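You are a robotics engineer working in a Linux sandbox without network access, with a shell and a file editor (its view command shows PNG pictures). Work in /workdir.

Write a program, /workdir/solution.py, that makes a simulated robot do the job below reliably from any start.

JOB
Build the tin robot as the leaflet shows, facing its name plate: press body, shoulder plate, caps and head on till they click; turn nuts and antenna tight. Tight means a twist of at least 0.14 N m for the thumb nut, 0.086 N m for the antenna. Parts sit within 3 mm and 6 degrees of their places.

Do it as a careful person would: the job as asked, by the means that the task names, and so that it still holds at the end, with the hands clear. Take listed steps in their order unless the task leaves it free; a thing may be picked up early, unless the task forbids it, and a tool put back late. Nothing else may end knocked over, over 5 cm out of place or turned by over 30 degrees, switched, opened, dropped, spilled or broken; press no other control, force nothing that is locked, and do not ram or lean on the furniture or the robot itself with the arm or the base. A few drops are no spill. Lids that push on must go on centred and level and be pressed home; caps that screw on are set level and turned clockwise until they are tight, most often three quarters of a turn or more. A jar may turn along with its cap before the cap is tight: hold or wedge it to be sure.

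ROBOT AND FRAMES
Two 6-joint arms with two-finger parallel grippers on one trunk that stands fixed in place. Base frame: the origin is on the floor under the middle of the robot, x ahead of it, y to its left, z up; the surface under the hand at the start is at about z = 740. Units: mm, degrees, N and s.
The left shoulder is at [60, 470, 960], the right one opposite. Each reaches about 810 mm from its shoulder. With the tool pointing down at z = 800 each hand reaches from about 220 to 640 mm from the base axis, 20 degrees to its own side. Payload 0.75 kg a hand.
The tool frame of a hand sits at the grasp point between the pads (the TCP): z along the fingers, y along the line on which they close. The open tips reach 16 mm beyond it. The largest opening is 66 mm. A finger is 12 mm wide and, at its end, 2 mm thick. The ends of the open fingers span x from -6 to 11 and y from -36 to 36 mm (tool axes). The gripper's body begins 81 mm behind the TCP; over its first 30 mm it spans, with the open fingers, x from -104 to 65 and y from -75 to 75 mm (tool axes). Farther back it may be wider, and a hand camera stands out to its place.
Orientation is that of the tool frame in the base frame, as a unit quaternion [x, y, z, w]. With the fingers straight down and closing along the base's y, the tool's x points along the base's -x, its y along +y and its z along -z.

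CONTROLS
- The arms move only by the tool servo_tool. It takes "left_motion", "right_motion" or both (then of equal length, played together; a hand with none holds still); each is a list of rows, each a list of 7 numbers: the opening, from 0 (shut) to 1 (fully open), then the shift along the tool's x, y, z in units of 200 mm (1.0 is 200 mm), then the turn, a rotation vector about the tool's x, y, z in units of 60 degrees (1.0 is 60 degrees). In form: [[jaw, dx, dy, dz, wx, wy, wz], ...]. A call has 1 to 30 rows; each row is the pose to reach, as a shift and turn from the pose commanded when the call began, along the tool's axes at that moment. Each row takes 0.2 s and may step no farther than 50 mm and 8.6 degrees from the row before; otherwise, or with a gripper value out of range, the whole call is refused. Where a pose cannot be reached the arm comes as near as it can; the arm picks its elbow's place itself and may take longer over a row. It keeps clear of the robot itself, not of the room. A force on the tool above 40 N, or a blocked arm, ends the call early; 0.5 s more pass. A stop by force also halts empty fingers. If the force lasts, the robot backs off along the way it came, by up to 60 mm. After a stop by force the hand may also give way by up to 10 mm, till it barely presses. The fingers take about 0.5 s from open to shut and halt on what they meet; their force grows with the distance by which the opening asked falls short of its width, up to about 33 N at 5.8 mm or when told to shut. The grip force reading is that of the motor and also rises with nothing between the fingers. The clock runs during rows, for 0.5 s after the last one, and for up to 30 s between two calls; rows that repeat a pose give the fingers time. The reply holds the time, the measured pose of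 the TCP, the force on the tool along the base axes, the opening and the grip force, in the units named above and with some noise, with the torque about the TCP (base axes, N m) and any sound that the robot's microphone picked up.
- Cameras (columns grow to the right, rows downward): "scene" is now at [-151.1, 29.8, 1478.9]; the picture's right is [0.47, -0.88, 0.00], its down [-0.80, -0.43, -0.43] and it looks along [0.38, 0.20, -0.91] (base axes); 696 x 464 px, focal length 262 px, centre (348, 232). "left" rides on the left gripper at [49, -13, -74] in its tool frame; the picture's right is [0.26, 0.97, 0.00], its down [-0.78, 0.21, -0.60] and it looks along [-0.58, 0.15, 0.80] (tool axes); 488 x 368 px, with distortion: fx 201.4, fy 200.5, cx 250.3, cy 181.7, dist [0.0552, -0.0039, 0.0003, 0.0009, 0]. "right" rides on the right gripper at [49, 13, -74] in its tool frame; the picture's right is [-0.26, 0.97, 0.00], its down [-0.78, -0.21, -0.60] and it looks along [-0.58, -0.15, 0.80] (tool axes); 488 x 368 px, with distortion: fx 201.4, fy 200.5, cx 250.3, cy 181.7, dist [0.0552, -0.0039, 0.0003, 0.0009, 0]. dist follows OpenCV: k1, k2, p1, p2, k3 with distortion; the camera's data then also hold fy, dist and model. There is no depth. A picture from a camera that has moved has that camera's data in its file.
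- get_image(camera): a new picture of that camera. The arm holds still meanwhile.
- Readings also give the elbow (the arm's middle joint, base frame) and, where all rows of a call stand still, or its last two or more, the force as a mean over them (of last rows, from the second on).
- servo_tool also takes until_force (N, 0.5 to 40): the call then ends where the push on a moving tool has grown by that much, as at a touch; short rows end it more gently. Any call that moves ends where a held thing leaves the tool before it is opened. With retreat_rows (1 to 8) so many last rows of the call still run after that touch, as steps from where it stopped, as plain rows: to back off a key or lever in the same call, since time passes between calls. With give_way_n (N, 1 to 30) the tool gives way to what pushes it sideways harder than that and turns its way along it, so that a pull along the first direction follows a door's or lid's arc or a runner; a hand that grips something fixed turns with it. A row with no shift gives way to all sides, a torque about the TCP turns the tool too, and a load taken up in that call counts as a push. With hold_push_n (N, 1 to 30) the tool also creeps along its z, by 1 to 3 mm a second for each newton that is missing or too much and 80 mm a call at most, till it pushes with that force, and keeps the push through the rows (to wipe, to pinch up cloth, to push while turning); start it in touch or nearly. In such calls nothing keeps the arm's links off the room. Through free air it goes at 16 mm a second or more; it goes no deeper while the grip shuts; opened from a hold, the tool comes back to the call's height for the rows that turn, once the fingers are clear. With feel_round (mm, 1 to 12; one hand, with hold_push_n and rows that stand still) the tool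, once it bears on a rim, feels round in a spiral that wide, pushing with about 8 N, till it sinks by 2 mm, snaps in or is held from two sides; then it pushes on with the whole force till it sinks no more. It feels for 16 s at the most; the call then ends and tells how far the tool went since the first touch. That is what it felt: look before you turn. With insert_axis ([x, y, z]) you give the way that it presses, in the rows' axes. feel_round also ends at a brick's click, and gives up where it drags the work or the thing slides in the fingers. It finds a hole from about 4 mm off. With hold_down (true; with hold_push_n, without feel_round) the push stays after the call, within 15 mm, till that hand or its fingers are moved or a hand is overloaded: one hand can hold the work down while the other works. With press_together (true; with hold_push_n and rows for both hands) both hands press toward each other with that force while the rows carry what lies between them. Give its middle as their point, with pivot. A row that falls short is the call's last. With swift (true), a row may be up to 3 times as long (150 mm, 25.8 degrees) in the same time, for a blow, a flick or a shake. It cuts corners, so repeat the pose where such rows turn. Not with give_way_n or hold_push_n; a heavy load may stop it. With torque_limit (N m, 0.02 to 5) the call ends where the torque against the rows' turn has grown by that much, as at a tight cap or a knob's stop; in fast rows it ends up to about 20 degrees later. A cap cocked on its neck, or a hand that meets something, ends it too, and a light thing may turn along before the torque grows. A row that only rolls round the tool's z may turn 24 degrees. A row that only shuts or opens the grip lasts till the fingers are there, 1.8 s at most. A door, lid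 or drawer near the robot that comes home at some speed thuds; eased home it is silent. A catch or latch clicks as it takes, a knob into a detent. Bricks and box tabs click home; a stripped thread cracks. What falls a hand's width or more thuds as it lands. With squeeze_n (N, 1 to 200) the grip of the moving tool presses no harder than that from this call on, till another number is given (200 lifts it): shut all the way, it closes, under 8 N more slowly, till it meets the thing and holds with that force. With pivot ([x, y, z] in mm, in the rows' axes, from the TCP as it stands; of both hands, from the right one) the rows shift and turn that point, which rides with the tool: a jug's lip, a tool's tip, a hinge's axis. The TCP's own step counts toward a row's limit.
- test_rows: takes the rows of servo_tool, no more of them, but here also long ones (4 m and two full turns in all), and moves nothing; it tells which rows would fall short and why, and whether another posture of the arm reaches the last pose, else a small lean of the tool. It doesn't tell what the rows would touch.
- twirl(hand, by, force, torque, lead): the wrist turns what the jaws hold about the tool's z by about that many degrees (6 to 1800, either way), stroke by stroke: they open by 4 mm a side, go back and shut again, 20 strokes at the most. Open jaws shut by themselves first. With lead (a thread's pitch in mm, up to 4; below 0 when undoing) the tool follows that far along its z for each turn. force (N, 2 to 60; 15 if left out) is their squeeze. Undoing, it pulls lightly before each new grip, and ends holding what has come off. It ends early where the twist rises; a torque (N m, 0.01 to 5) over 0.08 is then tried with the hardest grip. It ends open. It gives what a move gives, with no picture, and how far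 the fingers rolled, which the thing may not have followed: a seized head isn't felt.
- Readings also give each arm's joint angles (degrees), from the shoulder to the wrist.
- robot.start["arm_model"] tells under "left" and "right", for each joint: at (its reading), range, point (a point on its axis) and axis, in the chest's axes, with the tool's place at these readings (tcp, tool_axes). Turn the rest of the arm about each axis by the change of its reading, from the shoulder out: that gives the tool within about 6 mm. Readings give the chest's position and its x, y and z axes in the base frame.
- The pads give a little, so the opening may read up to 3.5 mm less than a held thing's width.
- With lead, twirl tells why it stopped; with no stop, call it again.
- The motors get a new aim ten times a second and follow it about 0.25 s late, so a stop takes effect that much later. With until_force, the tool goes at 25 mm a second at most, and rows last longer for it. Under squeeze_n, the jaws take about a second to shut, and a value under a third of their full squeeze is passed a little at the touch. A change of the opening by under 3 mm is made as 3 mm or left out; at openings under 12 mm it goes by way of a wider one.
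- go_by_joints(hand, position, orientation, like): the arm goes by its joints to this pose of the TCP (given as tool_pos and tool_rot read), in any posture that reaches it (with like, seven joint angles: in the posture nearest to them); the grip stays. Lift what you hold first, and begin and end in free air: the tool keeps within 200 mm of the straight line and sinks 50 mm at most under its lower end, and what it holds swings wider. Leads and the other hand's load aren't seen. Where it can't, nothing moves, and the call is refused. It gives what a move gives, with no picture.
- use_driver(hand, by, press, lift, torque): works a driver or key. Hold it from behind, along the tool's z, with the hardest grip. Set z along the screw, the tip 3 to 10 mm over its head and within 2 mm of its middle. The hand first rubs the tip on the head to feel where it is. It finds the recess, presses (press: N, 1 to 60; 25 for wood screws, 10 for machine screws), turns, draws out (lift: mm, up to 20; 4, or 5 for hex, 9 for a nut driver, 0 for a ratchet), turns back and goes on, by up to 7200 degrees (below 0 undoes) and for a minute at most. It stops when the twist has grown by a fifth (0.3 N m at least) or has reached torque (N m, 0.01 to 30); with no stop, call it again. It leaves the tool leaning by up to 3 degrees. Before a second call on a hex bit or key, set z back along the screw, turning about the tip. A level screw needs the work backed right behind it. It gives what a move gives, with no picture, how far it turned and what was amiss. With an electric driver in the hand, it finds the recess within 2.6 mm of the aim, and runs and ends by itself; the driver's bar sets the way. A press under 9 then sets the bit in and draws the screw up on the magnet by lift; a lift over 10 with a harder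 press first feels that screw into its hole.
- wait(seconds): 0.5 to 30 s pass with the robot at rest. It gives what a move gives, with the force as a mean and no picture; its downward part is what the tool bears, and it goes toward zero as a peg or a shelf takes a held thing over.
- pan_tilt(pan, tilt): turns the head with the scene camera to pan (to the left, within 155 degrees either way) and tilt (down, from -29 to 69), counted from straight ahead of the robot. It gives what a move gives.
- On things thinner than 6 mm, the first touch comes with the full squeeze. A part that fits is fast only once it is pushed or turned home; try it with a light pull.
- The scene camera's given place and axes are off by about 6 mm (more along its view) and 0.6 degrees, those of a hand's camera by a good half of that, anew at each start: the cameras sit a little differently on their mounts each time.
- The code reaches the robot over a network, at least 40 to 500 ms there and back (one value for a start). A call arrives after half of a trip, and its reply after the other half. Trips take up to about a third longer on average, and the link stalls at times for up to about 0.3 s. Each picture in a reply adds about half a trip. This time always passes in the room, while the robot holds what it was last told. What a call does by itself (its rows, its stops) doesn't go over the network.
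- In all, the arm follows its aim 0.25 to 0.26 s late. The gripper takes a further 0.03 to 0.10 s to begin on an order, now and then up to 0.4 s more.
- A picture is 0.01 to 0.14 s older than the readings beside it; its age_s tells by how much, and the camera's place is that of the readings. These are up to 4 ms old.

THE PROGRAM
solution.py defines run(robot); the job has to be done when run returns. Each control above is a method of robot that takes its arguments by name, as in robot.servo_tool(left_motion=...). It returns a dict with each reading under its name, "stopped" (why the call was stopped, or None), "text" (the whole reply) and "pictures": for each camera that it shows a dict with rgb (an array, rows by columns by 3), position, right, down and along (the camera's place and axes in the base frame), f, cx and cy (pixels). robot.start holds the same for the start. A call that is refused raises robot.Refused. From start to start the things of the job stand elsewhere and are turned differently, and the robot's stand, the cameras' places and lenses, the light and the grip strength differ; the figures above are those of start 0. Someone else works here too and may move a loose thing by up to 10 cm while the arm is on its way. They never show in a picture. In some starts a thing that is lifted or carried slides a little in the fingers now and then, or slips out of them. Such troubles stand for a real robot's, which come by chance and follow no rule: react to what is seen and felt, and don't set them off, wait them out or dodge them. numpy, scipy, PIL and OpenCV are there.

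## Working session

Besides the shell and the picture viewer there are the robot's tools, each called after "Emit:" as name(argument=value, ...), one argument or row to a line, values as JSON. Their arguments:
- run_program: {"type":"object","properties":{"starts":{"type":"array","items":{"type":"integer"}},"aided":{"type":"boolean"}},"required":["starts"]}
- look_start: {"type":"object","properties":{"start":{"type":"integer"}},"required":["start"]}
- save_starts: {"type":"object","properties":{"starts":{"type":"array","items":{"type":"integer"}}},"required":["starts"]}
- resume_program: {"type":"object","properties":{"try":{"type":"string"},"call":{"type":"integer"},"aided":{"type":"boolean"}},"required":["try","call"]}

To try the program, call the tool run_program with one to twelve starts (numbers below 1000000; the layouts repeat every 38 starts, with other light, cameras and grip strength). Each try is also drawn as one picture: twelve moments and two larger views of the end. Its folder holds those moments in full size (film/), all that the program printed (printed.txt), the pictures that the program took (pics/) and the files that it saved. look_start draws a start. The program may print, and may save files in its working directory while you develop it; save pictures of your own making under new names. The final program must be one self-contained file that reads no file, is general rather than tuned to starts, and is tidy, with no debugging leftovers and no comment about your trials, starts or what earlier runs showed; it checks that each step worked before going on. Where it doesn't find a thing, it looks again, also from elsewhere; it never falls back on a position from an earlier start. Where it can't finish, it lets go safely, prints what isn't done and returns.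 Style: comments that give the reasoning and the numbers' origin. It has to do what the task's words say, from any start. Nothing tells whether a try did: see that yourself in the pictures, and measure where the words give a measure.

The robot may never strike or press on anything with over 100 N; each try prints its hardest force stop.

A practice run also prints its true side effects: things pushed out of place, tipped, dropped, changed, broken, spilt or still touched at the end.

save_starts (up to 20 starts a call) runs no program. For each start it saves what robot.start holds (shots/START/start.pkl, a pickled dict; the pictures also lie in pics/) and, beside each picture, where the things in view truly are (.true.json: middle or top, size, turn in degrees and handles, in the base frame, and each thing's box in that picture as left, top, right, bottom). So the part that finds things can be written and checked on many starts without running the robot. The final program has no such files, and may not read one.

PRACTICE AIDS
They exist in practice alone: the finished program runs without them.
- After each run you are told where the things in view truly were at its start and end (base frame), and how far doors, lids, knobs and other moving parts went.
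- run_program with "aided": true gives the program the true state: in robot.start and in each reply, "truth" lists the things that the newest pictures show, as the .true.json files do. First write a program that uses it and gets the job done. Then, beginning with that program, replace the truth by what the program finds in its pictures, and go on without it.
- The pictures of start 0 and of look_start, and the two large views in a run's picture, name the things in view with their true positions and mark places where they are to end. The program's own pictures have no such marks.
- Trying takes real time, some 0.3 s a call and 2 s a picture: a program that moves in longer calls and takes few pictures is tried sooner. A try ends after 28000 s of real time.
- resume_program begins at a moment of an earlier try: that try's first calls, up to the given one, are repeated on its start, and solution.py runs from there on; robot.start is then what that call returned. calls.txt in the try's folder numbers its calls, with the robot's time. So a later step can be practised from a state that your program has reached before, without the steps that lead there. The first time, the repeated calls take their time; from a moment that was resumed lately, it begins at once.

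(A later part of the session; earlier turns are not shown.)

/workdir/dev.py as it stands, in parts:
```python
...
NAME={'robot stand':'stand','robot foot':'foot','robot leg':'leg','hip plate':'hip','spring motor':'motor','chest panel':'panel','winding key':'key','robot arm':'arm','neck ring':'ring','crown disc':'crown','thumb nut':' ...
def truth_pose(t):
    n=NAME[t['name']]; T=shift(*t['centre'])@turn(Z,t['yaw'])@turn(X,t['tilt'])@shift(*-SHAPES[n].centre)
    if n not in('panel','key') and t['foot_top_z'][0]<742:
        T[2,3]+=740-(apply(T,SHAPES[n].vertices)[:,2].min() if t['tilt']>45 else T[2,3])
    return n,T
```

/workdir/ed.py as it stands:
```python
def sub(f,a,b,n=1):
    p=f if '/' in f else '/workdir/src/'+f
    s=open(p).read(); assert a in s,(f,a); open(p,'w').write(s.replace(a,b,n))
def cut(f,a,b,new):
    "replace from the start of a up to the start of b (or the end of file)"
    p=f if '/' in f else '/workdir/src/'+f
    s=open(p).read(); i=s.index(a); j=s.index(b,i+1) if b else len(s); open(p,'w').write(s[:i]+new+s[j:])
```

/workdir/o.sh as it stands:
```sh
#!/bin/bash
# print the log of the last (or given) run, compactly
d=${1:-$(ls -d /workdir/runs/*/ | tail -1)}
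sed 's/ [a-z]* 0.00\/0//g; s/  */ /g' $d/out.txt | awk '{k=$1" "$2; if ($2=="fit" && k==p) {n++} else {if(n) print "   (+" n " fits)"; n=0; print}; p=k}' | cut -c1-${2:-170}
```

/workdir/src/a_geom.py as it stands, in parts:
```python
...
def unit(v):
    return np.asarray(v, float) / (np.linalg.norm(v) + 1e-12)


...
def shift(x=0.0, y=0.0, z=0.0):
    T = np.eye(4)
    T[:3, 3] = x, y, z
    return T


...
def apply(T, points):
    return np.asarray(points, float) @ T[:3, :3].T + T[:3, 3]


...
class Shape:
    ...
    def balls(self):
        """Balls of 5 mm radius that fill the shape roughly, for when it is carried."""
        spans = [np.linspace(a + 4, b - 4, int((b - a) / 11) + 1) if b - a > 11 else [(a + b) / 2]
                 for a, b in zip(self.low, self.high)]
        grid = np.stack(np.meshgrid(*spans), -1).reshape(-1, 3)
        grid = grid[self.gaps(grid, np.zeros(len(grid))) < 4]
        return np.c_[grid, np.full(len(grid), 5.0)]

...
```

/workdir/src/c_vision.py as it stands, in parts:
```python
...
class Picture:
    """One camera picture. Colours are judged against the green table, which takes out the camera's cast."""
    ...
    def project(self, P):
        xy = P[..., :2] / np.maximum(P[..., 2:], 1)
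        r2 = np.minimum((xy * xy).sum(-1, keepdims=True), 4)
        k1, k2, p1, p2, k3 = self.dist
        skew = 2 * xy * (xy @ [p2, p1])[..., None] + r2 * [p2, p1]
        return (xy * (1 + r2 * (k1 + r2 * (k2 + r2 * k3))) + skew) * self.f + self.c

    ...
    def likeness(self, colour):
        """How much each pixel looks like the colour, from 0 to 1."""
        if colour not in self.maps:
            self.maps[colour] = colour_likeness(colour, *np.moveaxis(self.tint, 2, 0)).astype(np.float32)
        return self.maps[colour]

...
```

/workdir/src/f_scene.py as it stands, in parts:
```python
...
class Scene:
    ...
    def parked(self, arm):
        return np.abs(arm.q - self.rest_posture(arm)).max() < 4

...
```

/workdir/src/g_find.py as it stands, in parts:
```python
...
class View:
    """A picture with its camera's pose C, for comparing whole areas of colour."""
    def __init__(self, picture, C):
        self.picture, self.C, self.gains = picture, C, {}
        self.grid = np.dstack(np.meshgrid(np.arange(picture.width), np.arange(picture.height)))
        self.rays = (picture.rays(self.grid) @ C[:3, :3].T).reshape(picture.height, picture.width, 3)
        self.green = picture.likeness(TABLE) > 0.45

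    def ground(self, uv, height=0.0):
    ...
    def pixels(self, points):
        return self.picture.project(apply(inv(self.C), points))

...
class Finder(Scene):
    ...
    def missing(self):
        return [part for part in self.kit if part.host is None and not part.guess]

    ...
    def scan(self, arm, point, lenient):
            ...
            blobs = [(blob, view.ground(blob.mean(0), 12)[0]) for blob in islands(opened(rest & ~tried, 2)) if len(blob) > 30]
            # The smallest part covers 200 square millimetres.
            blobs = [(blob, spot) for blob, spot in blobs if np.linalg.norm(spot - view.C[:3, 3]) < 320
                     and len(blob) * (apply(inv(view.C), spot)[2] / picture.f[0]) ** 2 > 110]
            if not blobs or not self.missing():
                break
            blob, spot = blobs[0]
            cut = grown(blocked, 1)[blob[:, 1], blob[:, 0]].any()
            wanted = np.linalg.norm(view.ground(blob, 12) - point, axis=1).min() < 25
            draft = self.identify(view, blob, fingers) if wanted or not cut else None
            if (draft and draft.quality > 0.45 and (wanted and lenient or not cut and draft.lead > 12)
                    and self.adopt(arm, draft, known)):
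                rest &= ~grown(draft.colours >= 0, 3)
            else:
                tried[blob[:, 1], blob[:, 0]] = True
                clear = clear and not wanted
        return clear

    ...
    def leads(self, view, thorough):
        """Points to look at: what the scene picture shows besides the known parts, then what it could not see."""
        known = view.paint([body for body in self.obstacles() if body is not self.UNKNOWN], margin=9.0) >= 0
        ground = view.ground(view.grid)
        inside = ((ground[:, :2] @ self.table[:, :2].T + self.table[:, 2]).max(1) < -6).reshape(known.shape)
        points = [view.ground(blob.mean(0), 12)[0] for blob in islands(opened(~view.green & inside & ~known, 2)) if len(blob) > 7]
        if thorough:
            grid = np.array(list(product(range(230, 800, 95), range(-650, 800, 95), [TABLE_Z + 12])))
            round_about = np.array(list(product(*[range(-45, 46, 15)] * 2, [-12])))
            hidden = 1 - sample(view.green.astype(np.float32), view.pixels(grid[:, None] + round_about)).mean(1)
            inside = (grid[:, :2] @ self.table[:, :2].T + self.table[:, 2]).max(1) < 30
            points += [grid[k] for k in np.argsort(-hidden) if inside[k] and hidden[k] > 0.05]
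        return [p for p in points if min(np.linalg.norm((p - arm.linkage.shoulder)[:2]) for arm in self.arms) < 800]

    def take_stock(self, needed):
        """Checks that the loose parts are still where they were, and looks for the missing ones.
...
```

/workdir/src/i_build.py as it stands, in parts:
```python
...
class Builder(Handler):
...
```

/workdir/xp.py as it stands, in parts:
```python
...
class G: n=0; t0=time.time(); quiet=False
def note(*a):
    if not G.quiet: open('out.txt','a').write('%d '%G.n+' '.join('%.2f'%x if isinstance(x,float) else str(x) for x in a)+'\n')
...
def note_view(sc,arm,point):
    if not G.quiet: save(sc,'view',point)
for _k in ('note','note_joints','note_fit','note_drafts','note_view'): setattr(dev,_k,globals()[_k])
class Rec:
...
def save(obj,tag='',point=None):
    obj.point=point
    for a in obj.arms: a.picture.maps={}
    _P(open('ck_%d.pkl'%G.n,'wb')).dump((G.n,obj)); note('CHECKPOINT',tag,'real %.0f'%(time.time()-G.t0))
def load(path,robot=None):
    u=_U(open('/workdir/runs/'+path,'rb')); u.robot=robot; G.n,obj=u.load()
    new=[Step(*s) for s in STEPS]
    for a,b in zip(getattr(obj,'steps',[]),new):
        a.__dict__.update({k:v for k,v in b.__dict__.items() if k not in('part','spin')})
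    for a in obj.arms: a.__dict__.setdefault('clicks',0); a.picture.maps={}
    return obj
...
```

```bash
cd /workdir && cat > t2.py <<'E'
from xp import *
G.quiet=True; ims=[]
for s in [0,1,2,3,5,6,7,8,9,10,11,12]:
    st,data=pickle.load(open('runs/045_start%d/survey.pkl'%s,'rb'))
    pic=Picture(data[0][2]['pictures']['scene']); v=View(pic,pic.read)
    things=[t for d in data for t in (d[3] or [])]+json.load(open('shots/%d/pics/000_scene.true.json'%s))['things']
    r=[t for t in things if t['name']=='neck ring']
    if not r: print(s,'no ring'); continue
    u=v.pixels(np.array(r[0]['centre'])).astype(int); w=np.s_[u[1]-12:u[1]+12,u[0]-12:u[0]+12]
    t=pic.tint[w].reshape(-1,3); k=np.argsort(t[:,2])[:25]; print(s,t[k].mean(0),pic.likeness(BLACK)[w].ravel()[k].mean(),pic.likeness(TABLE)[w].ravel()[k].mean(), 'table 1%',np.percentile(pic.tint[...,2][v.green],[.5,2,10]))
    ims.append(cv2.resize(pic.rgb[w][:,:,::-1].astype(np.uint8),None,fx=6,fy=6,interpolation=0))
cv2.imwrite('v/a.png',np.hstack(ims))
E
python t2.py
```

```text
0 [ 0.02  0.06 -0.96] 0.27507257 0.735961 table 1% [-0.6  -0.24 -0.1 ]
1 [ 0.    0.05 -1.24] 0.3137452 0.2657174 table 1% [-0.43 -0.23 -0.12]
2 [ 0.02  0.   -0.94] 0.04743085 0.8095659 table 1% [-0.43 -0.19 -0.11]
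3 [-0.05 -0.02 -0.91] 0.04019477 0.75765723 table 1% [-0.4  -0.22 -0.12]
5 [ 0.05  0.04 -0.96] 0.2767625 0.8044042 table 1% [-0.49 -0.25 -0.11]
6 [ 0.05  0.02 -1.04] 0.1996596 0.62540084 table 1% [-0.49 -0.24 -0.12]
7 [-0.01  0.04 -1.04] 0.04758181 0.6432831 table 1% [-0.39 -0.2  -0.1 ]
8 [ 0.02  0.07 -1.13] 0.44463134 0.33388004 table 1% [-0.57 -0.24 -0.11]
9 [ 0.05  0.02 -1.03] 0.25480717 0.6272348 table 1% [-0.57 -0.23 -0.11]
10 [-0.02 -0.05 -1.38] 0.03747318 0.10983582 table 1% [-0.55 -0.26 -0.13]
11 [-0.02 -0.01 -1.17] 0.07171332 0.41530827 table 1% [-0.52 -0.22 -0.1 ]
12 [-0.05 -0.01 -1.18] 0.03758185 0.348377 table 1% [-0.41 -0.24 -0.11]
```

View /workdir/v/a.png

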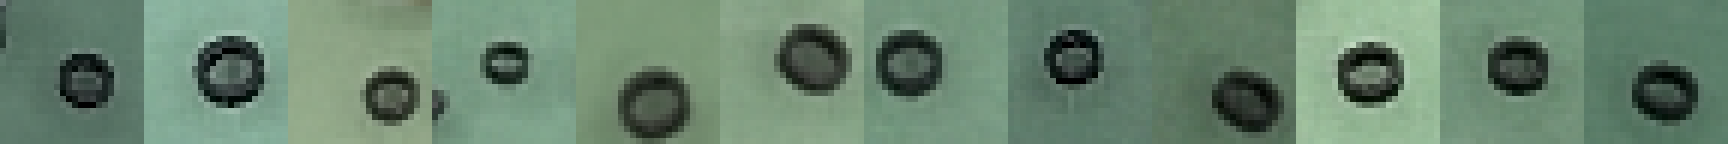

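```bash
cd /workdir && python - <<'E'
from ed import *
sub('g_find.py',"""        self.green = picture.likeness(TABLE) > 0.45
""","""        # A small black thing takes on the table's hue, but it is darker than any shadow.
        light = picture.tint[..., 2]
        self.green = (picture.likeness(TABLE) > 0.45) & (light > ndimage.grey_closing(light, 9) - 0.45)
""")
sub('g_find.py',"""        ground = view.ground(view.grid)
        inside =""","""        for *centre, radius in np.concatenate([arm.balls() for arm in self.arms]):
            way = centre - view.C[:3, 3]
            known |= view.rays @ unit(way) > math.cos((radius + 15) / np.linalg.norm(way))
        ground = view.ground(view.grid)
        inside =""")
sub('g_find.py',"axis=1).min() < 25\n            draft","axis=1).min() < 35\n            draft")
E
python t.py
cat > solution.py <<'E'
import sys; sys.path.insert(0,'/workdir')
from xp import *
def run(robot):
    robot=Rec(robot); sc=Builder(robot); t=time.time()
    try: sc.take_stock(set(SHAPES))
    except Trouble as e: note('TROUBLE',e)
    save(sc,'stock'); note('missing',[p.kind for p in sc.missing()], robot.last['time_s'])
E
```

```text
0 22 [663.04 245.02] -5 [ 9.  7. 16.  8. 10. 16.  1. 44. 32.  7.  7.  7.  9. 11. 12.  6.] 0.4
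1 18 [732.96 168.02] 6 [  3.   4.  24.   3.  22.  14.   7.  68.  26.   7.  11.   6. 152.   7.   3.  14.] 0.4
2 15 [718.36  -2.62] 5 [ 22.  25.  17.  27.  14.  30. 127.  81.  89.  19.  17.  22.  19.  20.  19.  24.] 0.3
3 16 [735.31  70.68] 15 [ 17.   6.  29.   6.  22.   2.  13.   9.  83.   7.   5. 116.  95.   3.   3.  12.] 0.3
5 21 [645.83 145.14] -4 [29. 18.  9. 14. 12. 25.  4. 36. 46. 26. 31.  6. 22. 14. 17.  7.] 0.4
6 18 [691.59  10.19] -3 [  9.  12.  26.  12. 124.  12.  13.  51.  23.   9.  10.   8.  10.  14.  12. 186.] 0.4
7 20 [747.43  30.52] -7 [18. 21. 40. 19. 28. 15. 23. 30. 45. 22. 20. 15. 19. 22. 19. 38.] 0.4
8 18 [690.43  75.97] -4 [ 11.  12. 122.  10.  42.   6.  20.  33.  43.  14.  14.  10.  11. 177.  14.  35.] 0.3
9 18 [646.71  19.  ] -5 [ 22.  17.   3.  17.   6.  29. 168. 101.  41.  19.  13.  16.  20.  92.  23.  11.] 0.3
10 23 [663.93  18.4 ] 6 [ 2.  5. 29.  3. 18.  4.  3. 12. 40.  6. 12.  4.  5.  6.  3. 15.] 0.3
11 19 [692.98 336.43] 0 [  1.   6.  26.   5.  23.   4.  10.  41.  33.   4.   3. 108.   0.   3.   2.  27.] 0.4
12 17 [665.69 221.33] 1 [ 13.  12.   8.   8.   1.  15.   7.  43.  37.  13. 199.  21.  14.  12.  12.  17.] 0.3
```

Emit:
run_program(
  starts=[0,1,2,3],
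  aided=true,
)

```text
start 0: the program crashed; ended at 237 s after 111 calls; force stops 0; side effects: none; picture: runs/049_start0/film.png
truly, at the start (base frame, mm): robot stand middle [496.0, 127.0, 790.0], turned 49.0 degrees; robot foot middle [300.0, 320.0, 748.0], turned -51.0 degrees; robot leg middle [343.0, 3.0, 763.0], turned -14.0 degrees; robot foot middle [555.0, 260.0, 748.0], turned -166.0 degrees; robot leg middle [470.0, 261.0, 763.0], turned 135.0 degrees; hip plate middle [373.0, 565.0, 745.0], turned 111.0 degrees; spring motor middle [377.0, 466.0, 757.0], turned 111.0 degrees; chest panel middle [578.0, 450.0, 761.0], turned -87.0 degrees; winding key middle [582.0, 376.0, 763.0], turned -87.0 degrees; robot arm middle [412.0, -134.0, 748.0], turned 71.0 degrees; robot arm middle [283.0, -153.0, 748.0], turned 163.0 degrees; neck ring middle [313.0, -52.0, 745.0], turned -49.0 degrees; crown disc middle [562.0, -118.0, 745.0], turned 82.0 degrees; thumb nut middle [534.0, 606.0, 747.0], turned 100.0 degrees; robot body middle [456.0, 381.0, 768.0], turned 177.0 degrees; shoulder plate middle [337.0, 145.0, 758.0], turned 123.0 degrees
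truly, at the end (base frame, mm): robot stand middle [496.0, 127.0, 790.0], turned 49.0 degrees; robot foot middle [300.0, 320.0, 748.0], turned -51.0 degrees; robot leg middle [343.0, 3.0, 763.0], turned -14.0 degrees; robot foot middle [555.0, 260.0, 748.0], turned -166.0 degrees; robot leg middle [470.0, 261.0, 763.0], turned 135.0 degrees; hip plate middle [373.0, 565.0, 745.0], turned 111.0 degrees; spring motor middle [377.0, 466.0, 757.0], turned 111.0 degrees; chest panel middle [578.0, 450.0, 761.0], turned -87.0 degrees; winding key middle [582.0, 376.0, 763.0], turned -87.0 degrees; robot arm middle [412.0, -134.0, 748.0], turned 71.0 degrees; robot arm middle [283.0, -153.0, 748.0], turned 163.0 degrees; neck ring middle [313.0, -52.0, 745.0], turned -49.0 degrees; crown disc middle [562.0, -118.0, 745.0], turned 82.0 degrees; thumb nut middle [534.0, 606.0, 747.0], turned 100.0 degrees; robot body middle [456.0, 381.0, 768.0], turned 177.0 degrees; shoulder plate middle [337.0, 145.0, 758.0], turned 123.0 degrees
Traceback (most recent call last):
  File "solution.py", line 7, in run
    save(sc,'stock'); note('missing',[p.kind for p in sc.missing()], robot.last['time_s'])
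                                                                     ~~~~~~~~~~^^^^^^^^^^
KeyError: 'time_s'

start 1: the program crashed; ended at 523 s after 234 calls; force stops 0; side effects: none; picture: runs/049_start1/film.png
truly, at the start (base frame, mm): robot stand middle [489.0, 116.0, 790.0], turned -177.0 degrees; robot foot middle [393.0, 305.0, 748.0], turned -141.0 degrees; robot leg middle [586.0, 477.0, 763.0], turned -105.0 degrees; robot foot middle [474.0, 220.0, 748.0], turned 0.0 degrees; robot leg middle [605.0, 87.0, 763.0], turned 138.0 degrees; hip plate middle [367.0, 602.0, 745.0], turned 95.0 degrees; spring motor middle [568.0, 559.0, 757.0], turned -65.0 degrees; chest panel middle [642.0, 342.0, 761.0], turned -81.0 degrees; winding key middle [654.0, 269.0, 763.0], turned -81.0 degrees; robot arm middle [515.0, -204.0, 748.0], turned 7.0 degrees; robot arm middle [432.0, -275.0, 748.0], turned -129.0 degrees; neck ring middle [302.0, 112.0, 745.0], turned -15.0 degrees; crown disc middle [695.0, -225.0, 745.0], turned -131.0 degrees; thumb nut middle [359.0, 518.0, 747.0], turned 39.0 degrees; thumb nut middle [635.0, 161.0, 747.0], turned 78.0 degrees; robot body middle [392.0, 399.0, 768.0], turned 173.0 degrees
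truly, at the end (base frame, mm): robot stand middle [489.0, 116.0, 790.0], turned -177.0 degrees; robot foot middle [393.0, 305.0, 748.0], turned -141.0 degrees; robot leg middle [586.0, 477.0, 763.0], turned -105.0 degrees; robot foot middle [474.0, 220.0, 748.0], turned 0.0 degrees; robot leg middle [605.0, 87.0, 763.0], turned 138.0 degrees; hip plate middle [367.0, 602.0, 745.0], turned 95.0 degrees; spring motor middle [568.0, 559.0, 757.0], turned -65.0 degrees; chest panel middle [642.0, 342.0, 761.0], turned -81.0 degrees; winding key middle [654.0, 269.0, 763.0], turned -81.0 degrees; robot arm middle [515.0, -204.0, 748.0], turned 7.0 degrees; robot arm middle [432.0, -275.0, 748.0], turned -129.0 degrees; neck ring middle [302.0, 112.0, 745.0], turned -15.0 degrees; crown disc middle [695.0, -225.0, 745.0], turned -131.0 degrees; thumb nut middle [359.0, 518.0, 747.0], turned 39.0 degrees; thumb nut middle [635.0, 161.0, 747.0], turned 78.0 degrees; robot body middle [392.0, 399.0, 768.0], turned 173.0 degrees
Traceback (most recent call last):
  File "solution.py", line 7, in run
    save(sc,'stock'); note('missing',[p.kind for p in sc.missing()], robot.last['time_s'])
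                                                                     ~~~~~~~~~~^^^^^^^^^^
KeyError: 'time_s'

start 2: the program crashed; ended at 859 s after 389 calls; force stops 0; side effects: none; picture: runs/049_start2/film.png
truly, at the start (base frame, mm): robot stand middle [475.0, 29.0, 790.0], turned -95.0 degrees; robot foot middle [521.0, 264.0, 748.0], turned -156.0 degrees; robot leg middle [671.0, 47.0, 763.0], turned -9.0 degrees; robot foot middle [592.0, 347.0, 748.0], turned -48.0 degrees; robot leg middle [516.0, 180.0, 763.0], turned -92.0 degrees; hip plate middle [430.0, 351.0, 745.0], turned -161.0 degrees; spring motor middle [699.0, 303.0, 757.0], turned 168.0 degrees; chest panel middle [604.0, 251.0, 761.0], turned -82.0 degrees; winding key middle [615.0, 177.0, 763.0], turned -82.0 degrees; robot arm middle [568.0, -372.0, 748.0], turned 58.0 degrees; robot arm middle [396.0, -356.0, 748.0], turned -167.0 degrees; neck ring middle [363.0, 76.0, 745.0], turned -170.0 degrees; crown disc middle [485.0, -180.0, 745.0], turned -145.0 degrees; thumb nut middle [605.0, -55.0, 747.0], turned -95.0 degrees; thumb nut middle [333.0, 11.0, 747.0], turned -154.0 degrees; robot body middle [598.0, 529.0, 768.0], turned 73.0 degrees
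truly, at the end (base frame, mm): robot stand middle [475.0, 29.0, 790.0], turned -95.0 degrees; robot foot middle [521.0, 264.0, 748.0], turned -156.0 degrees; robot leg middle [671.0, 47.0, 763.0], turned -9.0 degrees; robot foot middle [592.0, 347.0, 748.0], turned -48.0 degrees; robot leg middle [516.0, 180.0, 763.0], turned -92.0 degrees; hip plate middle [430.0, 351.0, 745.0], turned -161.0 degrees; spring motor middle [699.0, 303.0, 757.0], turned 168.0 degrees; chest panel middle [604.0, 251.0, 761.0], turned -82.0 degrees; winding key middle [615.0, 177.0, 763.0], turned -82.0 degrees; robot arm middle [568.0, -372.0, 748.0], turned 58.0 degrees; robot arm middle [396.0, -356.0, 748.0], turned -167.0 degrees; neck ring middle [363.0, 76.0, 745.0], turned -170.0 degrees; crown disc middle [485.0, -180.0, 745.0], turned -145.0 degrees; thumb nut middle [605.0, -55.0, 747.0], turned -95.0 degrees; thumb nut middle [333.0, 11.0, 747.0], turned -154.0 degrees; robot body middle [598.0, 529.0, 768.0], turned 73.0 degrees
Traceback (most recent call last):
  File "solution.py", line 7, in run
    save(sc,'stock'); note('missing',[p.kind for p in sc.missing()], robot.last['time_s'])
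                                                                     ~~~~~~~~~~^^^^^^^^^^
KeyError: 'time_s'

start 3: the program crashed; ended at 468 s after 202 calls; force stops 0; side effects: none; picture: runs/049_start3/film.png
truly, at the start (base frame, mm): robot stand middle [559.0, 45.0, 790.0], turned -39.0 degrees; robot foot middle [455.0, -97.0, 748.0], turned 44.0 degrees; robot leg middle [441.0, 79.0, 763.0], turned 130.0 degrees; robot foot middle [338.0, 103.0, 748.0], turned 16.0 degrees; robot leg middle [421.0, 24.0, 763.0], turned 74.0 degrees; hip plate middle [340.0, 282.0, 745.0], turned 147.0 degrees; spring motor middle [444.0, 322.0, 757.0], turned 92.0 degrees; chest panel middle [596.0, 330.0, 761.0], turned -71.0 degrees; winding key middle [620.0, 260.0, 763.0], turned -71.0 degrees; robot arm middle [432.0, -406.0, 748.0], turned 162.0 degrees; robot arm middle [354.0, -268.0, 748.0], turned 71.0 degrees; neck ring middle [615.0, -71.0, 745.0], turned 76.0 degrees; crown disc middle [593.0, -230.0, 745.0], turned -167.0 degrees; thumb nut middle [478.0, 447.0, 747.0], turned 61.0 degrees; thumb nut middle [485.0, 395.0, 747.0], turned 124.0 degrees; robot body middle [470.0, 216.0, 768.0], turned -51.0 degrees
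truly, at the end (base frame, mm): robot stand middle [559.0, 45.0, 790.0], turned -39.0 degrees; robot foot middle [455.0, -97.0, 748.0], turned 44.0 degrees; robot leg middle [441.0, 79.0, 763.0], turned 130.0 degrees; robot foot middle [338.0, 103.0, 748.0], turned 16.0 degrees; robot leg middle [421.0, 24.0, 763.0], turned 74.0 degrees; hip plate middle [340.0, 282.0, 745.0], turned 147.0 degrees; spring motor middle [444.0, 322.0, 757.0], turned 92.0 degrees; winding key middle [620.0, 260.0, 763.0], turned -71.0 degrees; robot arm middle [432.0, -406.0, 748.0], turned 162.0 degrees; robot arm middle [354.0, -268.0, 748.0], turned 71.0 degrees; neck ring middle [615.0, -71.0, 745.0], turned 76.0 degrees; crown disc middle [593.0, -230.0, 745.0], turned -167.0 degrees; thumb nut middle [478.0, 447.0, 747.0], turned 61.0 degrees; thumb nut middle [485.0, 395.0, 747.0], turned 124.0 degrees; robot body middle [470.0, 216.0, 768.0], turned -51.0 degrees; shoulder plate middle [347.0, -96.0, 758.0], turned -117.0 degrees
Traceback (most recent call last):
  File "solution.py", line 7, in run
    save(sc,'stock'); note('missing',[p.kind for p in sc.missing()], robot.last['time_s'])
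                                                                     ~~~~~~~~~~^^^^^^^^^^
KeyError: 'time_s'
```

```bash
cd /workdir && ./o.sh runs/049_start0 200 | grep -v CHECK; ls runs/049_start0/pics | head -5; python -c "
import pickle; s=pickle.load(open('shots/0/start.pkl','rb')); print([k for k in s])"
```

```text
6 lead [504.14 394.4 752. ] 79 ['stand', 'foot', 'foot', 'leg']
8 blob 14138 [454. 379.] body y+ 0 g16542 q0.92 l0 | body y+ 179 g16503 q0.92 l0 | body x- 179 g15428 q0.92 l-1066
8 blob 1682 [479. 243.] leg y+ -162 g1252 q0.43 l5 | leg z+ 2 g1250 q0.40 l-5 | antenna y+ -160 g821 q0.69 l-428
8 blob 529 [522. 601.] nut y+ 155 g596 q0.94 l12 | nut z+ 0 g578 q0.93 l-12 | cap z+ -2 g574 q0.94 l-21
8 fit l nut 0.82/32 jump 0.5
8 found nut [526.55 610.07 749.64] [-0. 1. -0.] 154.75
10 blob 10439 [452. 389.] body y+ 0 g15370 q1.00 l0 | body y+ 179 g15368 q1.00 l0 | body x- 178 g14000 q0.97 l-1385
12 blob 7567 [454. 385.] body y+ 0 g9922 q0.80 l0 | body y+ 179 g9890 q0.80 l0 | body x- 0 g9855 q0.81 l-113
12 blob 888 [557. 270.] foot z- -163 g891 q0.92 l0 | foot z- 16 g891 q0.92 l0 | foot z+ -163 g828 q0.86 l-54
12 blob 572 [475. 242.] leg z+ 1 g615 q0.74 l4 | leg y+ 179 g591 q0.80 l-4 | leg y+ -154 g374 q0.46 l-226
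15 fit l jump 0.0
15 blob 1603 [485. 392.] head z+ -90 g3016 q0.95 l33 | head y+ -91 g2946 q0.95 l-56 | head y+ 88 g2920 q0.92 l-58
15 fit l head 0.24/74 jump 0.6
15 lead [487.87 122.3 752. ] 76 ['stand', 'foot', 'foot', 'leg']
17 blob 13083 [486. 135.] stand z+ 51 g14774 q0.83 l169 | stand z+ -129 g14584 q0.81 l-169 | stand z+ 71 g11030 q0.60 l-3724
17 blob 3277 [550. 271.] foot z+ -164 g3619 q0.94 l27 | foot z- -163 g3576 q0.93 l-27 | foot z- 15 g3574 q0.93 l-27
17 fit l foot 0.84/147 jump 0.7
17 found foot [550.43 265.42 748.45] [-0. -0. 1.] -164.21
19 fit l foot 0.72/81 jump 0.8
19 blob 12462 [484. 118.] stand z+ 51 g13219 q0.78 l312 | stand z+ -128 g12955 q0.78 l-312 | stand z+ -108 g10037 q0.60 l-3173
19 fit l stand 0.71/200 jump 1.3
19 found stand [498.59 129.93 791.27] [0. 0. 1.] 51.77
19 lead [331.6 141.69 752. ] 74 ['foot', 'leg', 'leg', 'hip']
21 fit l stand 0.70/89 foot 0.76/89 jump 0.5
21 blob 7479 [331. 158.] shoulder z+ 123 g8519 q0.96 l3007 | shoulder z+ 147 g5506 q0.64 l-3007
21 fit l shoulder 0.76/222 jump 0.3
21 found shoulder [340.58 146.52 757.7 ] [ 0. -0. 1.] 123.72
21 blob 5317 [396. 267.] head y+ 159 g6362 q0.96 l151 | head z+ 159 g6242 q0.92 l-151 | head y+ -20 g6202 q0.93 l-165
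21 fit l head 0.79/131 jump 0.3
21 found head [392.09 266.94 760.79] [-0. 1. 0.] 159.85
21 blob 1014 [490. 273.] leg z+ -2 g1163 q0.62 l46 | leg y+ -71 g1131 q0.73 l-46 | leg y+ -101 g801 q0.50 l-360
21 fit l leg 0.78/57 jump 0.3
21 found leg [473.11 264.55 763.26] [-0. 0. 1.] -3.57
21 lead [454.91 385.7 752. ] 71 ['foot', 'leg', 'hip', 'nut']
23 fit l head 0.82/107 foot 0.83/9 leg 0.61/16 nut 0.79/24 jump 1.4
23 blob 8880 [463. 385.] body y+ 177 g10829 q0.96 l3 | body y+ -2 g10815 q0.96 l-3 | body y+ -92 g9908 q0.82 l-856
25 fit l foot 0.84/131 jump 0.3
25 blob 8953 [461. 390.] body y+ -2 g11061 q1.00 l0 | body y+ 177 g11048 q1.00 l0 | body y+ -92 g10258 q0.82 l-755
27 fit l stand 0.71/168 shoulder 0.73/9 head 0.86/22 foot 0.73/71 leg 0.80/29 jump 0.8
27 blob 8668 [463. 379.] body y+ -2 g10186 q0.96 l0 | body y+ 177 g10176 q0.96 l0 | body y+ 87 g9416 q0.77 l-772
30 fit l head 0.80/139 jump 0.5
30 blob 7104 [460. 400.] body y+ 177 g10763 q0.95 l20 | body y+ -2 g10758 q0.95 l-20 | body y+ 88 g10078 q0.79 l-668
30 fit l body 0.75/59 jump 0.7
30 found body [458.45 383.87 768. ] [-0. 1. 0.] 177.56
30 lead [361.57 554.11 752. ] 73 ['foot', 'leg', 'hip', 'nut']
32 fit l body 0.74/64 nut 0.76/16 jump 2.0
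32 blob 3971 [369. 563.] hip z- 111 g4759 q1.00 l24 | hip z+ 111 g4704 q0.99 l-24 | hip z- 83 g3568 q0.72 l-1187
32 fit l hip 0.57/96 jump 0.8
32 found hip [372.8 565.87 745.48] [-0. -0. -1.] 111.00
32 blob 2251 [383. 464.] motor z+ 110 g2523 q0.89 l17 | motor z- -69 g2504 q0.89 l-17 | motor x- -68 g2504 q0.88 l-17
32 fit l motor 0.77/97 jump 0.2
32 found motor [379.04 467.78 757.1 ] [0. 0. 1.] 110.75
32 lead [575.71 403.72 752. ] 70 ['foot', 'leg', 'nut', 'rack']
34 fit l foot 0.84/147 nut 0.67/31 jump 2.0
34 blob 6497 [579. 416.] rack z+ -86 g7722 q0.91 l640 | rack z+ 93 g7075 q0.83 l-640
34 blob 498 [576. 561.] nut y+ 157 g546 q0.97 l8 | nut z+ 0 g535 q0.95 l-8 | cap z+ -2 g537 q0.96 l-9
36 fit l body 0.82/100 hip 0.44/51 motor 0.72/69 nut 0.71/15 jump 2.7
36 blob 6825 [583. 394.] rack z+ 93 g6860 q0.92 l448 | rack z+ -86 g6586 q0.87 l-448
36 fit l key 0.65/42 panel 0.69/39 rack 0.74/95 jump 4.1
36 found rack [582.28 416.78 753.29] [-0. -0. 1.] 93.62
36 blob 440 [586. 341.] 
36 blob 209 [576. 560.] nut y+ 178 g220 q0.93 l4 | cap z+ 0 g216 q0.94 l-4 | nut z+ 0 g207 q0.91 l-9
36 lead [295.28 315.31 752. ] 70 ['foot', 'leg', 'nut', 'arm']
38 fit l stand 0.73/166 body 0.81/54 head 0.82/66 motor 0.80/79 leg 0.82/37 jump 1.2
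38 blob 2169 [299. 322.] foot z- 129 g2276 q0.92 l0 | foot z- -50 g2270 q0.92 l0 | foot z+ -50 g2213 q0.91 l-34
40 fit l body 0.81/96 head 0.73/30 motor 0.75/51 jump 1.3
40 blob 2067 [299. 320.] foot z- 129 g2121 q0.95 l0 | foot z- -50 g2118 q0.95 l0 | foot z+ -50 g2009 q0.89 l-117
42 fit l stand 0.85/8 shoulder 0.71/140 body 0.85/57 head 0.76/67 foot 0.78/63 leg 0.79/64 jump 1.4
42 blob 2298 [302. 325.] foot z+ -50 g2385 q0.90 l113 | foot z- -50 g2256 q0.87 l-113 | foot z- 129 g2245 q0.87 l-113
42 fit l foot 0.73/118 jump 0.1
42 found foot [300.86 322.45 748.45] [-0. 0. 1.] -50.65
42 lead [ 280.01 -158.45 752. ] 67 ['leg', 'nut', 'arm', 'arm']
45 blob 1456 [ 285. -165.] arm z- -13 g1419 q0.71 l1 | arm z+ 167 g1415 q0.70 l-1
45 blob 259 [307. -60.] ring z+ 0 g289 q0.53 l66 | ring y+ -18 g223 q0.41 l-66 | ring y+ -62 g216 q0.41 l-69
45 fit r ring 0.77/41 jump 0.3
45 found ring [311.21 -51.63 745.4 ] [0. 0. 1.] -0.24
47 fit r stand 0.26/2 ring 0.78/42 jump 0.5
47 blob 2292 [ 416. -131.] arm z- -106 g2213 q0.66 l22 | arm z+ 73 g2189 q0.65 l-22
47 fit r arm 0.72/63 jump 0.9
47 found arm [ 408.95 -128.43 747.9 ] [ 0. 0. -1.] -106.48
47 blob 1103 [ 286. -156.] arm z- -14 g1431 q0.67 l1 | arm z+ 165 g1417 q0.67 l-1
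49 fit r arm 0.75/33 ring 0.75/69 jump 0.8
49 blob 1454 [ 279. -149.] arm z- -14 g1303 q0.61 l2 | arm z+ 165 g1302 q0.61 l-2
52 fit r ring 0.69/69 jump 0.6
52 lead [816.74 701.9 752. ] 62 ['leg', 'nut', 'arm', 'cap']
52 lead [571.63 -71.15 752. ] 61 ['leg', 'nut', 'arm', 'cap']
54 fit r jump 0.0
54 blob 1288 [ 556. -113.] crown z- 0 g1377 q0.97 l5 | crown z+ 0 g1364 q0.97 l-5 | motor x+ -165 g896 q0.38 l-481
54 blob 452 [571. -62.] cap z+ 0 g472 q1.00 l0 | nut y+ 124 g471 q0.99 l0 | nut y+ 92 g455 q0.98 l-17
56 fit r stand 0.68/85 jump 0.7
56 blob 1468 [ 564. -120.] crown z- 0 g1536 q0.94 l10 | crown z+ -2 g1504 q0.94 l-10 | motor x- 0 g1135 q0.43 l-397
56 blob 426 [580. -69.] cap z+ -1 g451 q1.00 l7 | nut y+ 163 g444 q0.99 l-7 | nut y+ -167 g433 q0.98 l-17
58 blob 936 [ 561. -114.] crown z- 1 g967 q0.95 l1 | crown z+ 0 g963 q0.95 l-1
58 fit r crown 0.80/38 jump 0.2
58 found crown [ 564.87 -115.82 745. ] [ 0. 0. -1.] 1.93
58 blob 841 [ 497. -175.] cap z+ 1 g948 q0.99 l8 | nut y+ 3 g939 q0.97 l-8 | nut y+ 23 g925 q0.96 l-22
58 blob 624 [ 501. -235.] antenna y+ -171 g392 q0.42 l99
58 blob 484 [578. -64.] cap z+ 0 g508 q1.00 l11 | nut y+ 79 g496 q0.99 l-11 | nut y+ 46 g486 q0.99 l-22
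58 fit r cap 0.86/22 jump 0.0
58 found cap [581.9 -64.58 747.84] [-0. -0. 1.] 0.12
58 lead [ 488.9 -185.16 752. ] 63 ['leg', 'nut', 'arm', 'cap']
60 fit r arm 0.76/58 crown 0.85/27 cap 0.85/15 jump 1.2
60 blob 435 [ 494. -182.] cap z+ 0 g454 q1.00 l25 | nut y+ 91 g429 q0.99 l-25 | nut y+ 116 g427 q0.99 l-26
60 fit r cap 0.86/18 jump 0.0
60 found cap [ 497.12 -180.65 747.84] [0. 0. 1.] 0.67
60 blob 424 [ 499. -238.] antenna y+ -172 g364 q0.68 l99
60 fit r antenna 0.74/44 jump 0.0
60 found antenna [ 500.18 -235.03 747.28] [-0. 0.99 -0.14] -172.01
60 lead [360.41 -1.57 752. ] 60 ['leg', 'nut', 'arm']
62 fit r stand 0.75/163 shoulder 0.71/69 arm 0.76/83 head 0.80/35 crown 0.85/39 ring 0.78/74 jump 1.5
62 blob 633 [351. 14.] leg z+ 0 g511 q0.41 l178 | antenna y+ 133 g332 q0.65 l-178 | antenna z+ 1 g309 q0.68 l-193
64 fit r stand 0.82/87 shoulder 0.72/146 ring 0.71/64 jump 1.3
64 lead [566.91 551.85 752. ] 59 ['leg', 'nut', 'arm']
67 fit l rack 0.79/186 key 0.36/74 panel 0.38/43 nut 0.67/29 jump 3.3
67 blob 407 [577. 564.] cap z+ 0 g432 q0.95 l24 | nut z+ 0 g407 q0.93 l-24 | nut y+ 104 g405 q0.93 l-27
69 fit l hip 0.83/110 nut 0.59/22 jump 3.0
69 blob 395 [576. 564.] cap z+ 0 g416 q0.96 l13 | nut z+ 0 g403 q0.93 l-13 | nut y+ -179 g394 q0.92 l-22
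71 fit l rack 0.78/63 body 0.76/65 key 0.63/31 panel 0.57/24 nut 0.41/27 jump 3.1
71 blob 417 [578. 565.] cap z+ 1 g448 q0.94 l14 | nut z+ 0 g434 q0.94 l-14 | nut y+ 62 g420 q0.93 l-28
74 fit l rack 0.78/181 body 0.71/62 hip 0.80/62 key 0.32/72 panel 0.20/47 nut 0.50/16 jump 3.4
74 blob 443 [578. 565.] cap z+ 0 g459 q0.95 l16 | nut z+ 0 g443 q0.93 l-16 | nut y+ -121 g435 q0.93 l-23
74 lead [715.01 776.73 752. ] 59 ['leg', 'nut', 'arm']
76 lead [729.5 796.88 752. ] 58 ['leg', 'nut', 'arm']
78 lead [705. 110. 752.] 57 ['leg', 'nut', 'arm']
80 fit l cap 0.85/35 jump 0.7
80 lead [743.36 813.23 752. ] 57 ['leg', 'nut', 'arm']
82 lead [705. 205. 752.] 56 ['leg', 'nut', 'arm']
84 lead [705. 300. 752.] 55 ['leg', 'nut', 'arm']
86 lead [515. 110. 752.] 54 ['leg', 'nut', 'arm']
88 fit l stand 0.76/228 foot 0.84/163 cap 0.71/6 jump 1.5
88 lead [705. 395. 752.] 53 ['leg', 'nut', 'arm']
90 lead [768. 680.19 752. ] 53 ['leg', 'nut', 'arm']
92 lead [ 230. -555. 752.] 52 ['leg', 'nut', 'arm']
96 blob 10715 [ 372. -566.] stand z+ -118 g2410 q0.28 l8 | stand z+ 30 g2402 q0.28 l-8 | stand z+ -151 g2405 q0.29 l-29
99 blob 22103 [ 337. -594.] stand z+ -13 g13700 q0.56 l81 | stand z+ -165 g13624 q0.56 l-81 | stand z+ 166 g13571 q0.56 l-139
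99 lead [610. 395. 752.] 51 ['leg', 'nut', 'arm']
102 fit l rack 0.78/123 key 0.51/59 panel 0.40/42 foot 0.85/185 jump 4.3
102 blob 722 [576. 562.] nut y+ 167 g815 q0.96 l12 | nut z+ 0 g803 q0.95 l-12 | cap z+ -6 g798 q0.96 l-16
102 fit l nut 0.78/36 jump 0.1
102 found nut [576.3 562.74 749.64] [ 0. 1. -0.] 168.10
102 lead [420. 395. 752.] 50 ['leg', 'arm']
104 fit l rack 0.79/75 body 0.83/71 hip 0.70/111 head 0.80/149 key 0.55/40 panel 0.29/31 foot 0.78/13 motor 0.77/94 nut 0.38/3 jump 4.4
104 lead [325. 110. 752.] 49 ['leg', 'arm']
106 fit l stand 0.83/59 shoulder 0.75/248 head 0.77/117 foot 0.84/46 leg 0.63/38 jump 1.3
106 blob 484 [355. -14.] leg y+ -147 g414 q0.48 l18 | leg y+ -170 g397 q0.46 l-18 | leg z+ 0 g382 q0.39 l-24
106 fit l leg 0.52/31 jump 0.1
106 found leg [350.67 -8.86 751.93] [-0. 1. 0.] -147.54
106 lead [ 230. -175. 752.] 48 ['arm']
109 fit r arm 0.76/32 leg 0.37/29 ring 0.75/35 jump 0.6
109 blob 7884 [ 199. -210.] rack z+ -89 g5685 q0.47 l228 | rack z+ 90 g5462 q0.44 l-228 | rack z+ 120 g4265 q0.29 l-1412
109 blob 1100 [ 282. -161.] arm z- -16 g1083 q0.72 l12 | arm z+ 163 g1069 q0.71 l-12
109 fit r arm 0.81/48 jump 0.0
109 found arm [ 285.61 -150.69 747.9 ] [ 0. 0. -1.] -16.65
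111 fit r arm 0.75/68 arm 0.79/53 leg 0.03/9 jump 0.7
000_left.json
000_left.png
000_right.json
000_right.png
000_scene.json
['stopped', 'text', 'time_s', 'left_tool_pos', 'left_tool_rot', 'left_contact_force', 'left_ft_torque', 'left_opening', 'left_gripper_force', 'left_joint angles', 'left_elbow', 'right_tool_pos', 'right_tool_rot', 'right_contact_force', 'right_ft_torque', 'right_opening', 'right_gripper_force', 'right_joint angles', 'right_elbow', 'chest position', 'chest axes', 'head pan, tilt', 'pictures', 'arm_model']
```

```bash
cd /workdir && cat > hv.py <<'E'
# harness over saved views
from xp import *
import glob,re
G.quiet=True
def truths(s):
    st,data=pickle.load(open('/workdir/runs/045_start%d/survey.pkl'%s,'rb'))
    things=[t for d in data for t in (d[3] or [])]
    for c in ('scene','left','right'): things+=json.load(open('/workdir/shots/%d/pics/000_%s.true.json'%(s,c)))['things']
    for f in glob.glob('/workdir/runs/*_start%d/truth.json'%s): things+=json.load(open(f))
    out=[]
    for t in things:
        if t['name'] in NAME:
            n,T=truth_pose(t)
            if not any(n==m and np.linalg.norm(T[:3,3]-U[:3,3])<8 for m,U in out): out.append((n,T))
    key=[T for n,T in out if n=='key']; pan=[T for n,T in out if n=='panel']
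    if pan: out.append(('rack',pan[0]@shift(*-np.array(RACKED['panel']))))
    return out
def views(run,s):
    for f in sorted(glob.glob('/workdir/runs/%03d_start%d/ck_*.pkl'%(run,s)),key=lambda f:int(re.findall(r'(\d+).pkl',f)[0])):
        sc=load(f[len('/workdir/runs/'):])
        if sc.point is not None:
            arm=[a for a in sc.arms if not sc.parked(a)][0]
            yield G.n,sc,arm
E
cat > t2.py <<'E'
from hv import *
rows={}
for s in range(4):
    tr=truths(s); print(s,len(tr),sorted(n for n,_ in tr))
    for n,sc,arm in views(49,s):
        pic=arm.picture; C=arm.T@arm.mount.value
        for k,T in tr:
            c=apply(inv(C),apply(T,SHAPES[k].centre)); uv=pic.project(c)
            if 0<c[2]<300 and pic.inside(uv,35) and uv[1]<230:
                r=int(SHAPES[k].radius*1.3*201/c[2])+8
                im=cv2.getRectSubPix(pic.rgb[:,:,::-1].astype(np.uint8),(2*r,2*r),tuple(float(x) for x in uv))
                rows.setdefault(k,{}).setdefault(s,[]).append(cv2.rotate(cv2.resize(im,(120,120),interpolation=cv2.INTER_CUBIC),cv2.ROTATE_180))
out=[]
for k in ('nut','cap','foot','leg','body','rack','motor','antenna'):
    r=[im for s in range(4) for im in rows[k].get(s,[])[::max(1,len(rows[k].get(s,[]))//3)][:3]]
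    out.append(np.hstack((r+[r[0]*0]*12)[:12]))
cv2.imwrite('v/a.png',np.vstack(out))
E
python t2.py
```

```text
0 18 ['arm', 'arm', 'body', 'crown', 'foot', 'foot', 'hip', 'key', 'leg', 'leg', 'motor', 'nut', 'nut', 'panel', 'rack', 'ring', 'shoulder', 'stand']
1 17 ['arm', 'arm', 'body', 'crown', 'foot', 'foot', 'hip', 'key', 'leg', 'leg', 'motor', 'nut', 'nut', 'panel', 'rack', 'ring', 'stand']
2 18 ['arm', 'arm', 'body', 'crown', 'foot', 'foot', 'hip', 'key', 'leg', 'leg', 'motor', 'nut', 'nut', 'panel', 'rack', 'ring', 'shoulder', 'stand']
3 17 ['arm', 'arm', 'body', 'crown', 'foot', 'foot', 'hip', 'key', 'leg', 'leg', 'motor', 'nut', 'nut', 'panel', 'rack', 'ring', 'stand']Traceback (most recent call last):
  File "/workdir/t2.py", line 15, in <module>
    r=[im for s in range(4) for im in rows[k].get(s,[])[::max(1,len(rows[k].get(s,[]))//3)][:3]]
                                      ~~~~^^^
KeyError: 'cap'
```

View /workdir/v/a.png

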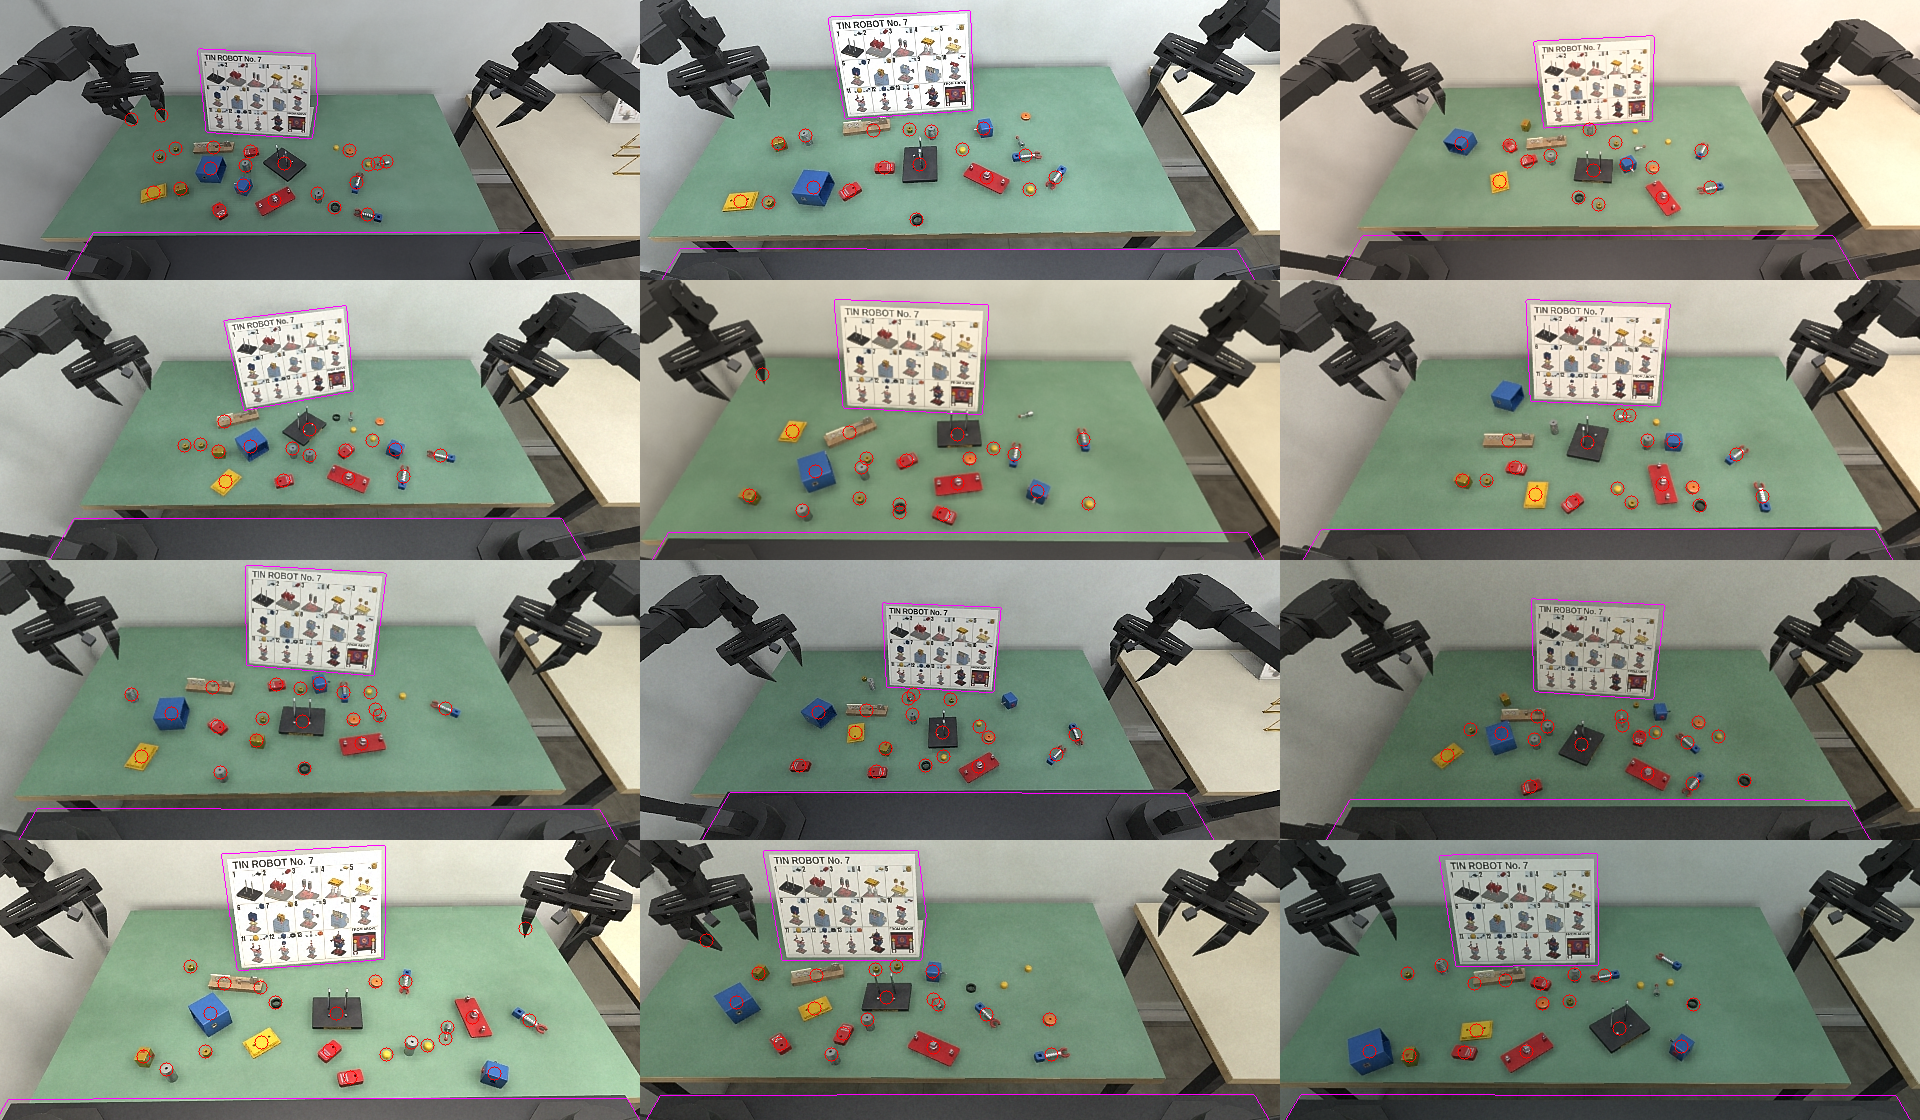

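```bash
cd /workdir && python - <<'E'
from ed import *
sub('./hv.py',"    return out\n","""    f=sorted(glob.glob('/workdir/runs/049_start%d/ck_*.pkl'%s),key=lambda f:int(re.findall(r'(\\d+).pkl',f)[0]))
    if f:
        have={n for n,_ in out}; out+=[(p.kind,p.T) for p in load(f[-1][len('/workdir/runs/'):]).parts if p.kind not in have]
    return out
""")
sub('./xp.py',"    if not G.quiet: save(sc,'view',point)","    if not G.quiet: sc.truth=sc.robot.truth; save(sc,'view',point)")
E
python t2.py
```

```text
0 22 ['antenna', 'arm', 'arm', 'body', 'cap', 'cap', 'crown', 'foot', 'foot', 'head', 'hip', 'key', 'leg', 'leg', 'motor', 'nut', 'nut', 'panel', 'rack', 'ring', 'shoulder', 'stand']
1 22 ['antenna', 'arm', 'arm', 'body', 'cap', 'cap', 'crown', 'foot', 'foot', 'head', 'hip', 'key', 'leg', 'leg', 'motor', 'nut', 'nut', 'panel', 'rack', 'ring', 'shoulder', 'stand']
2 22 ['antenna', 'arm', 'arm', 'body', 'cap', 'cap', 'crown', 'foot', 'foot', 'head', 'hip', 'key', 'leg', 'leg', 'motor', 'nut', 'nut', 'panel', 'rack', 'ring', 'shoulder', 'stand']
3 22 ['antenna', 'arm', 'arm', 'body', 'cap', 'cap', 'crown', 'foot', 'foot', 'head', 'hip', 'key', 'leg', 'leg', 'motor', 'nut', 'nut', 'panel', 'rack', 'ring', 'shoulder', 'stand']
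```

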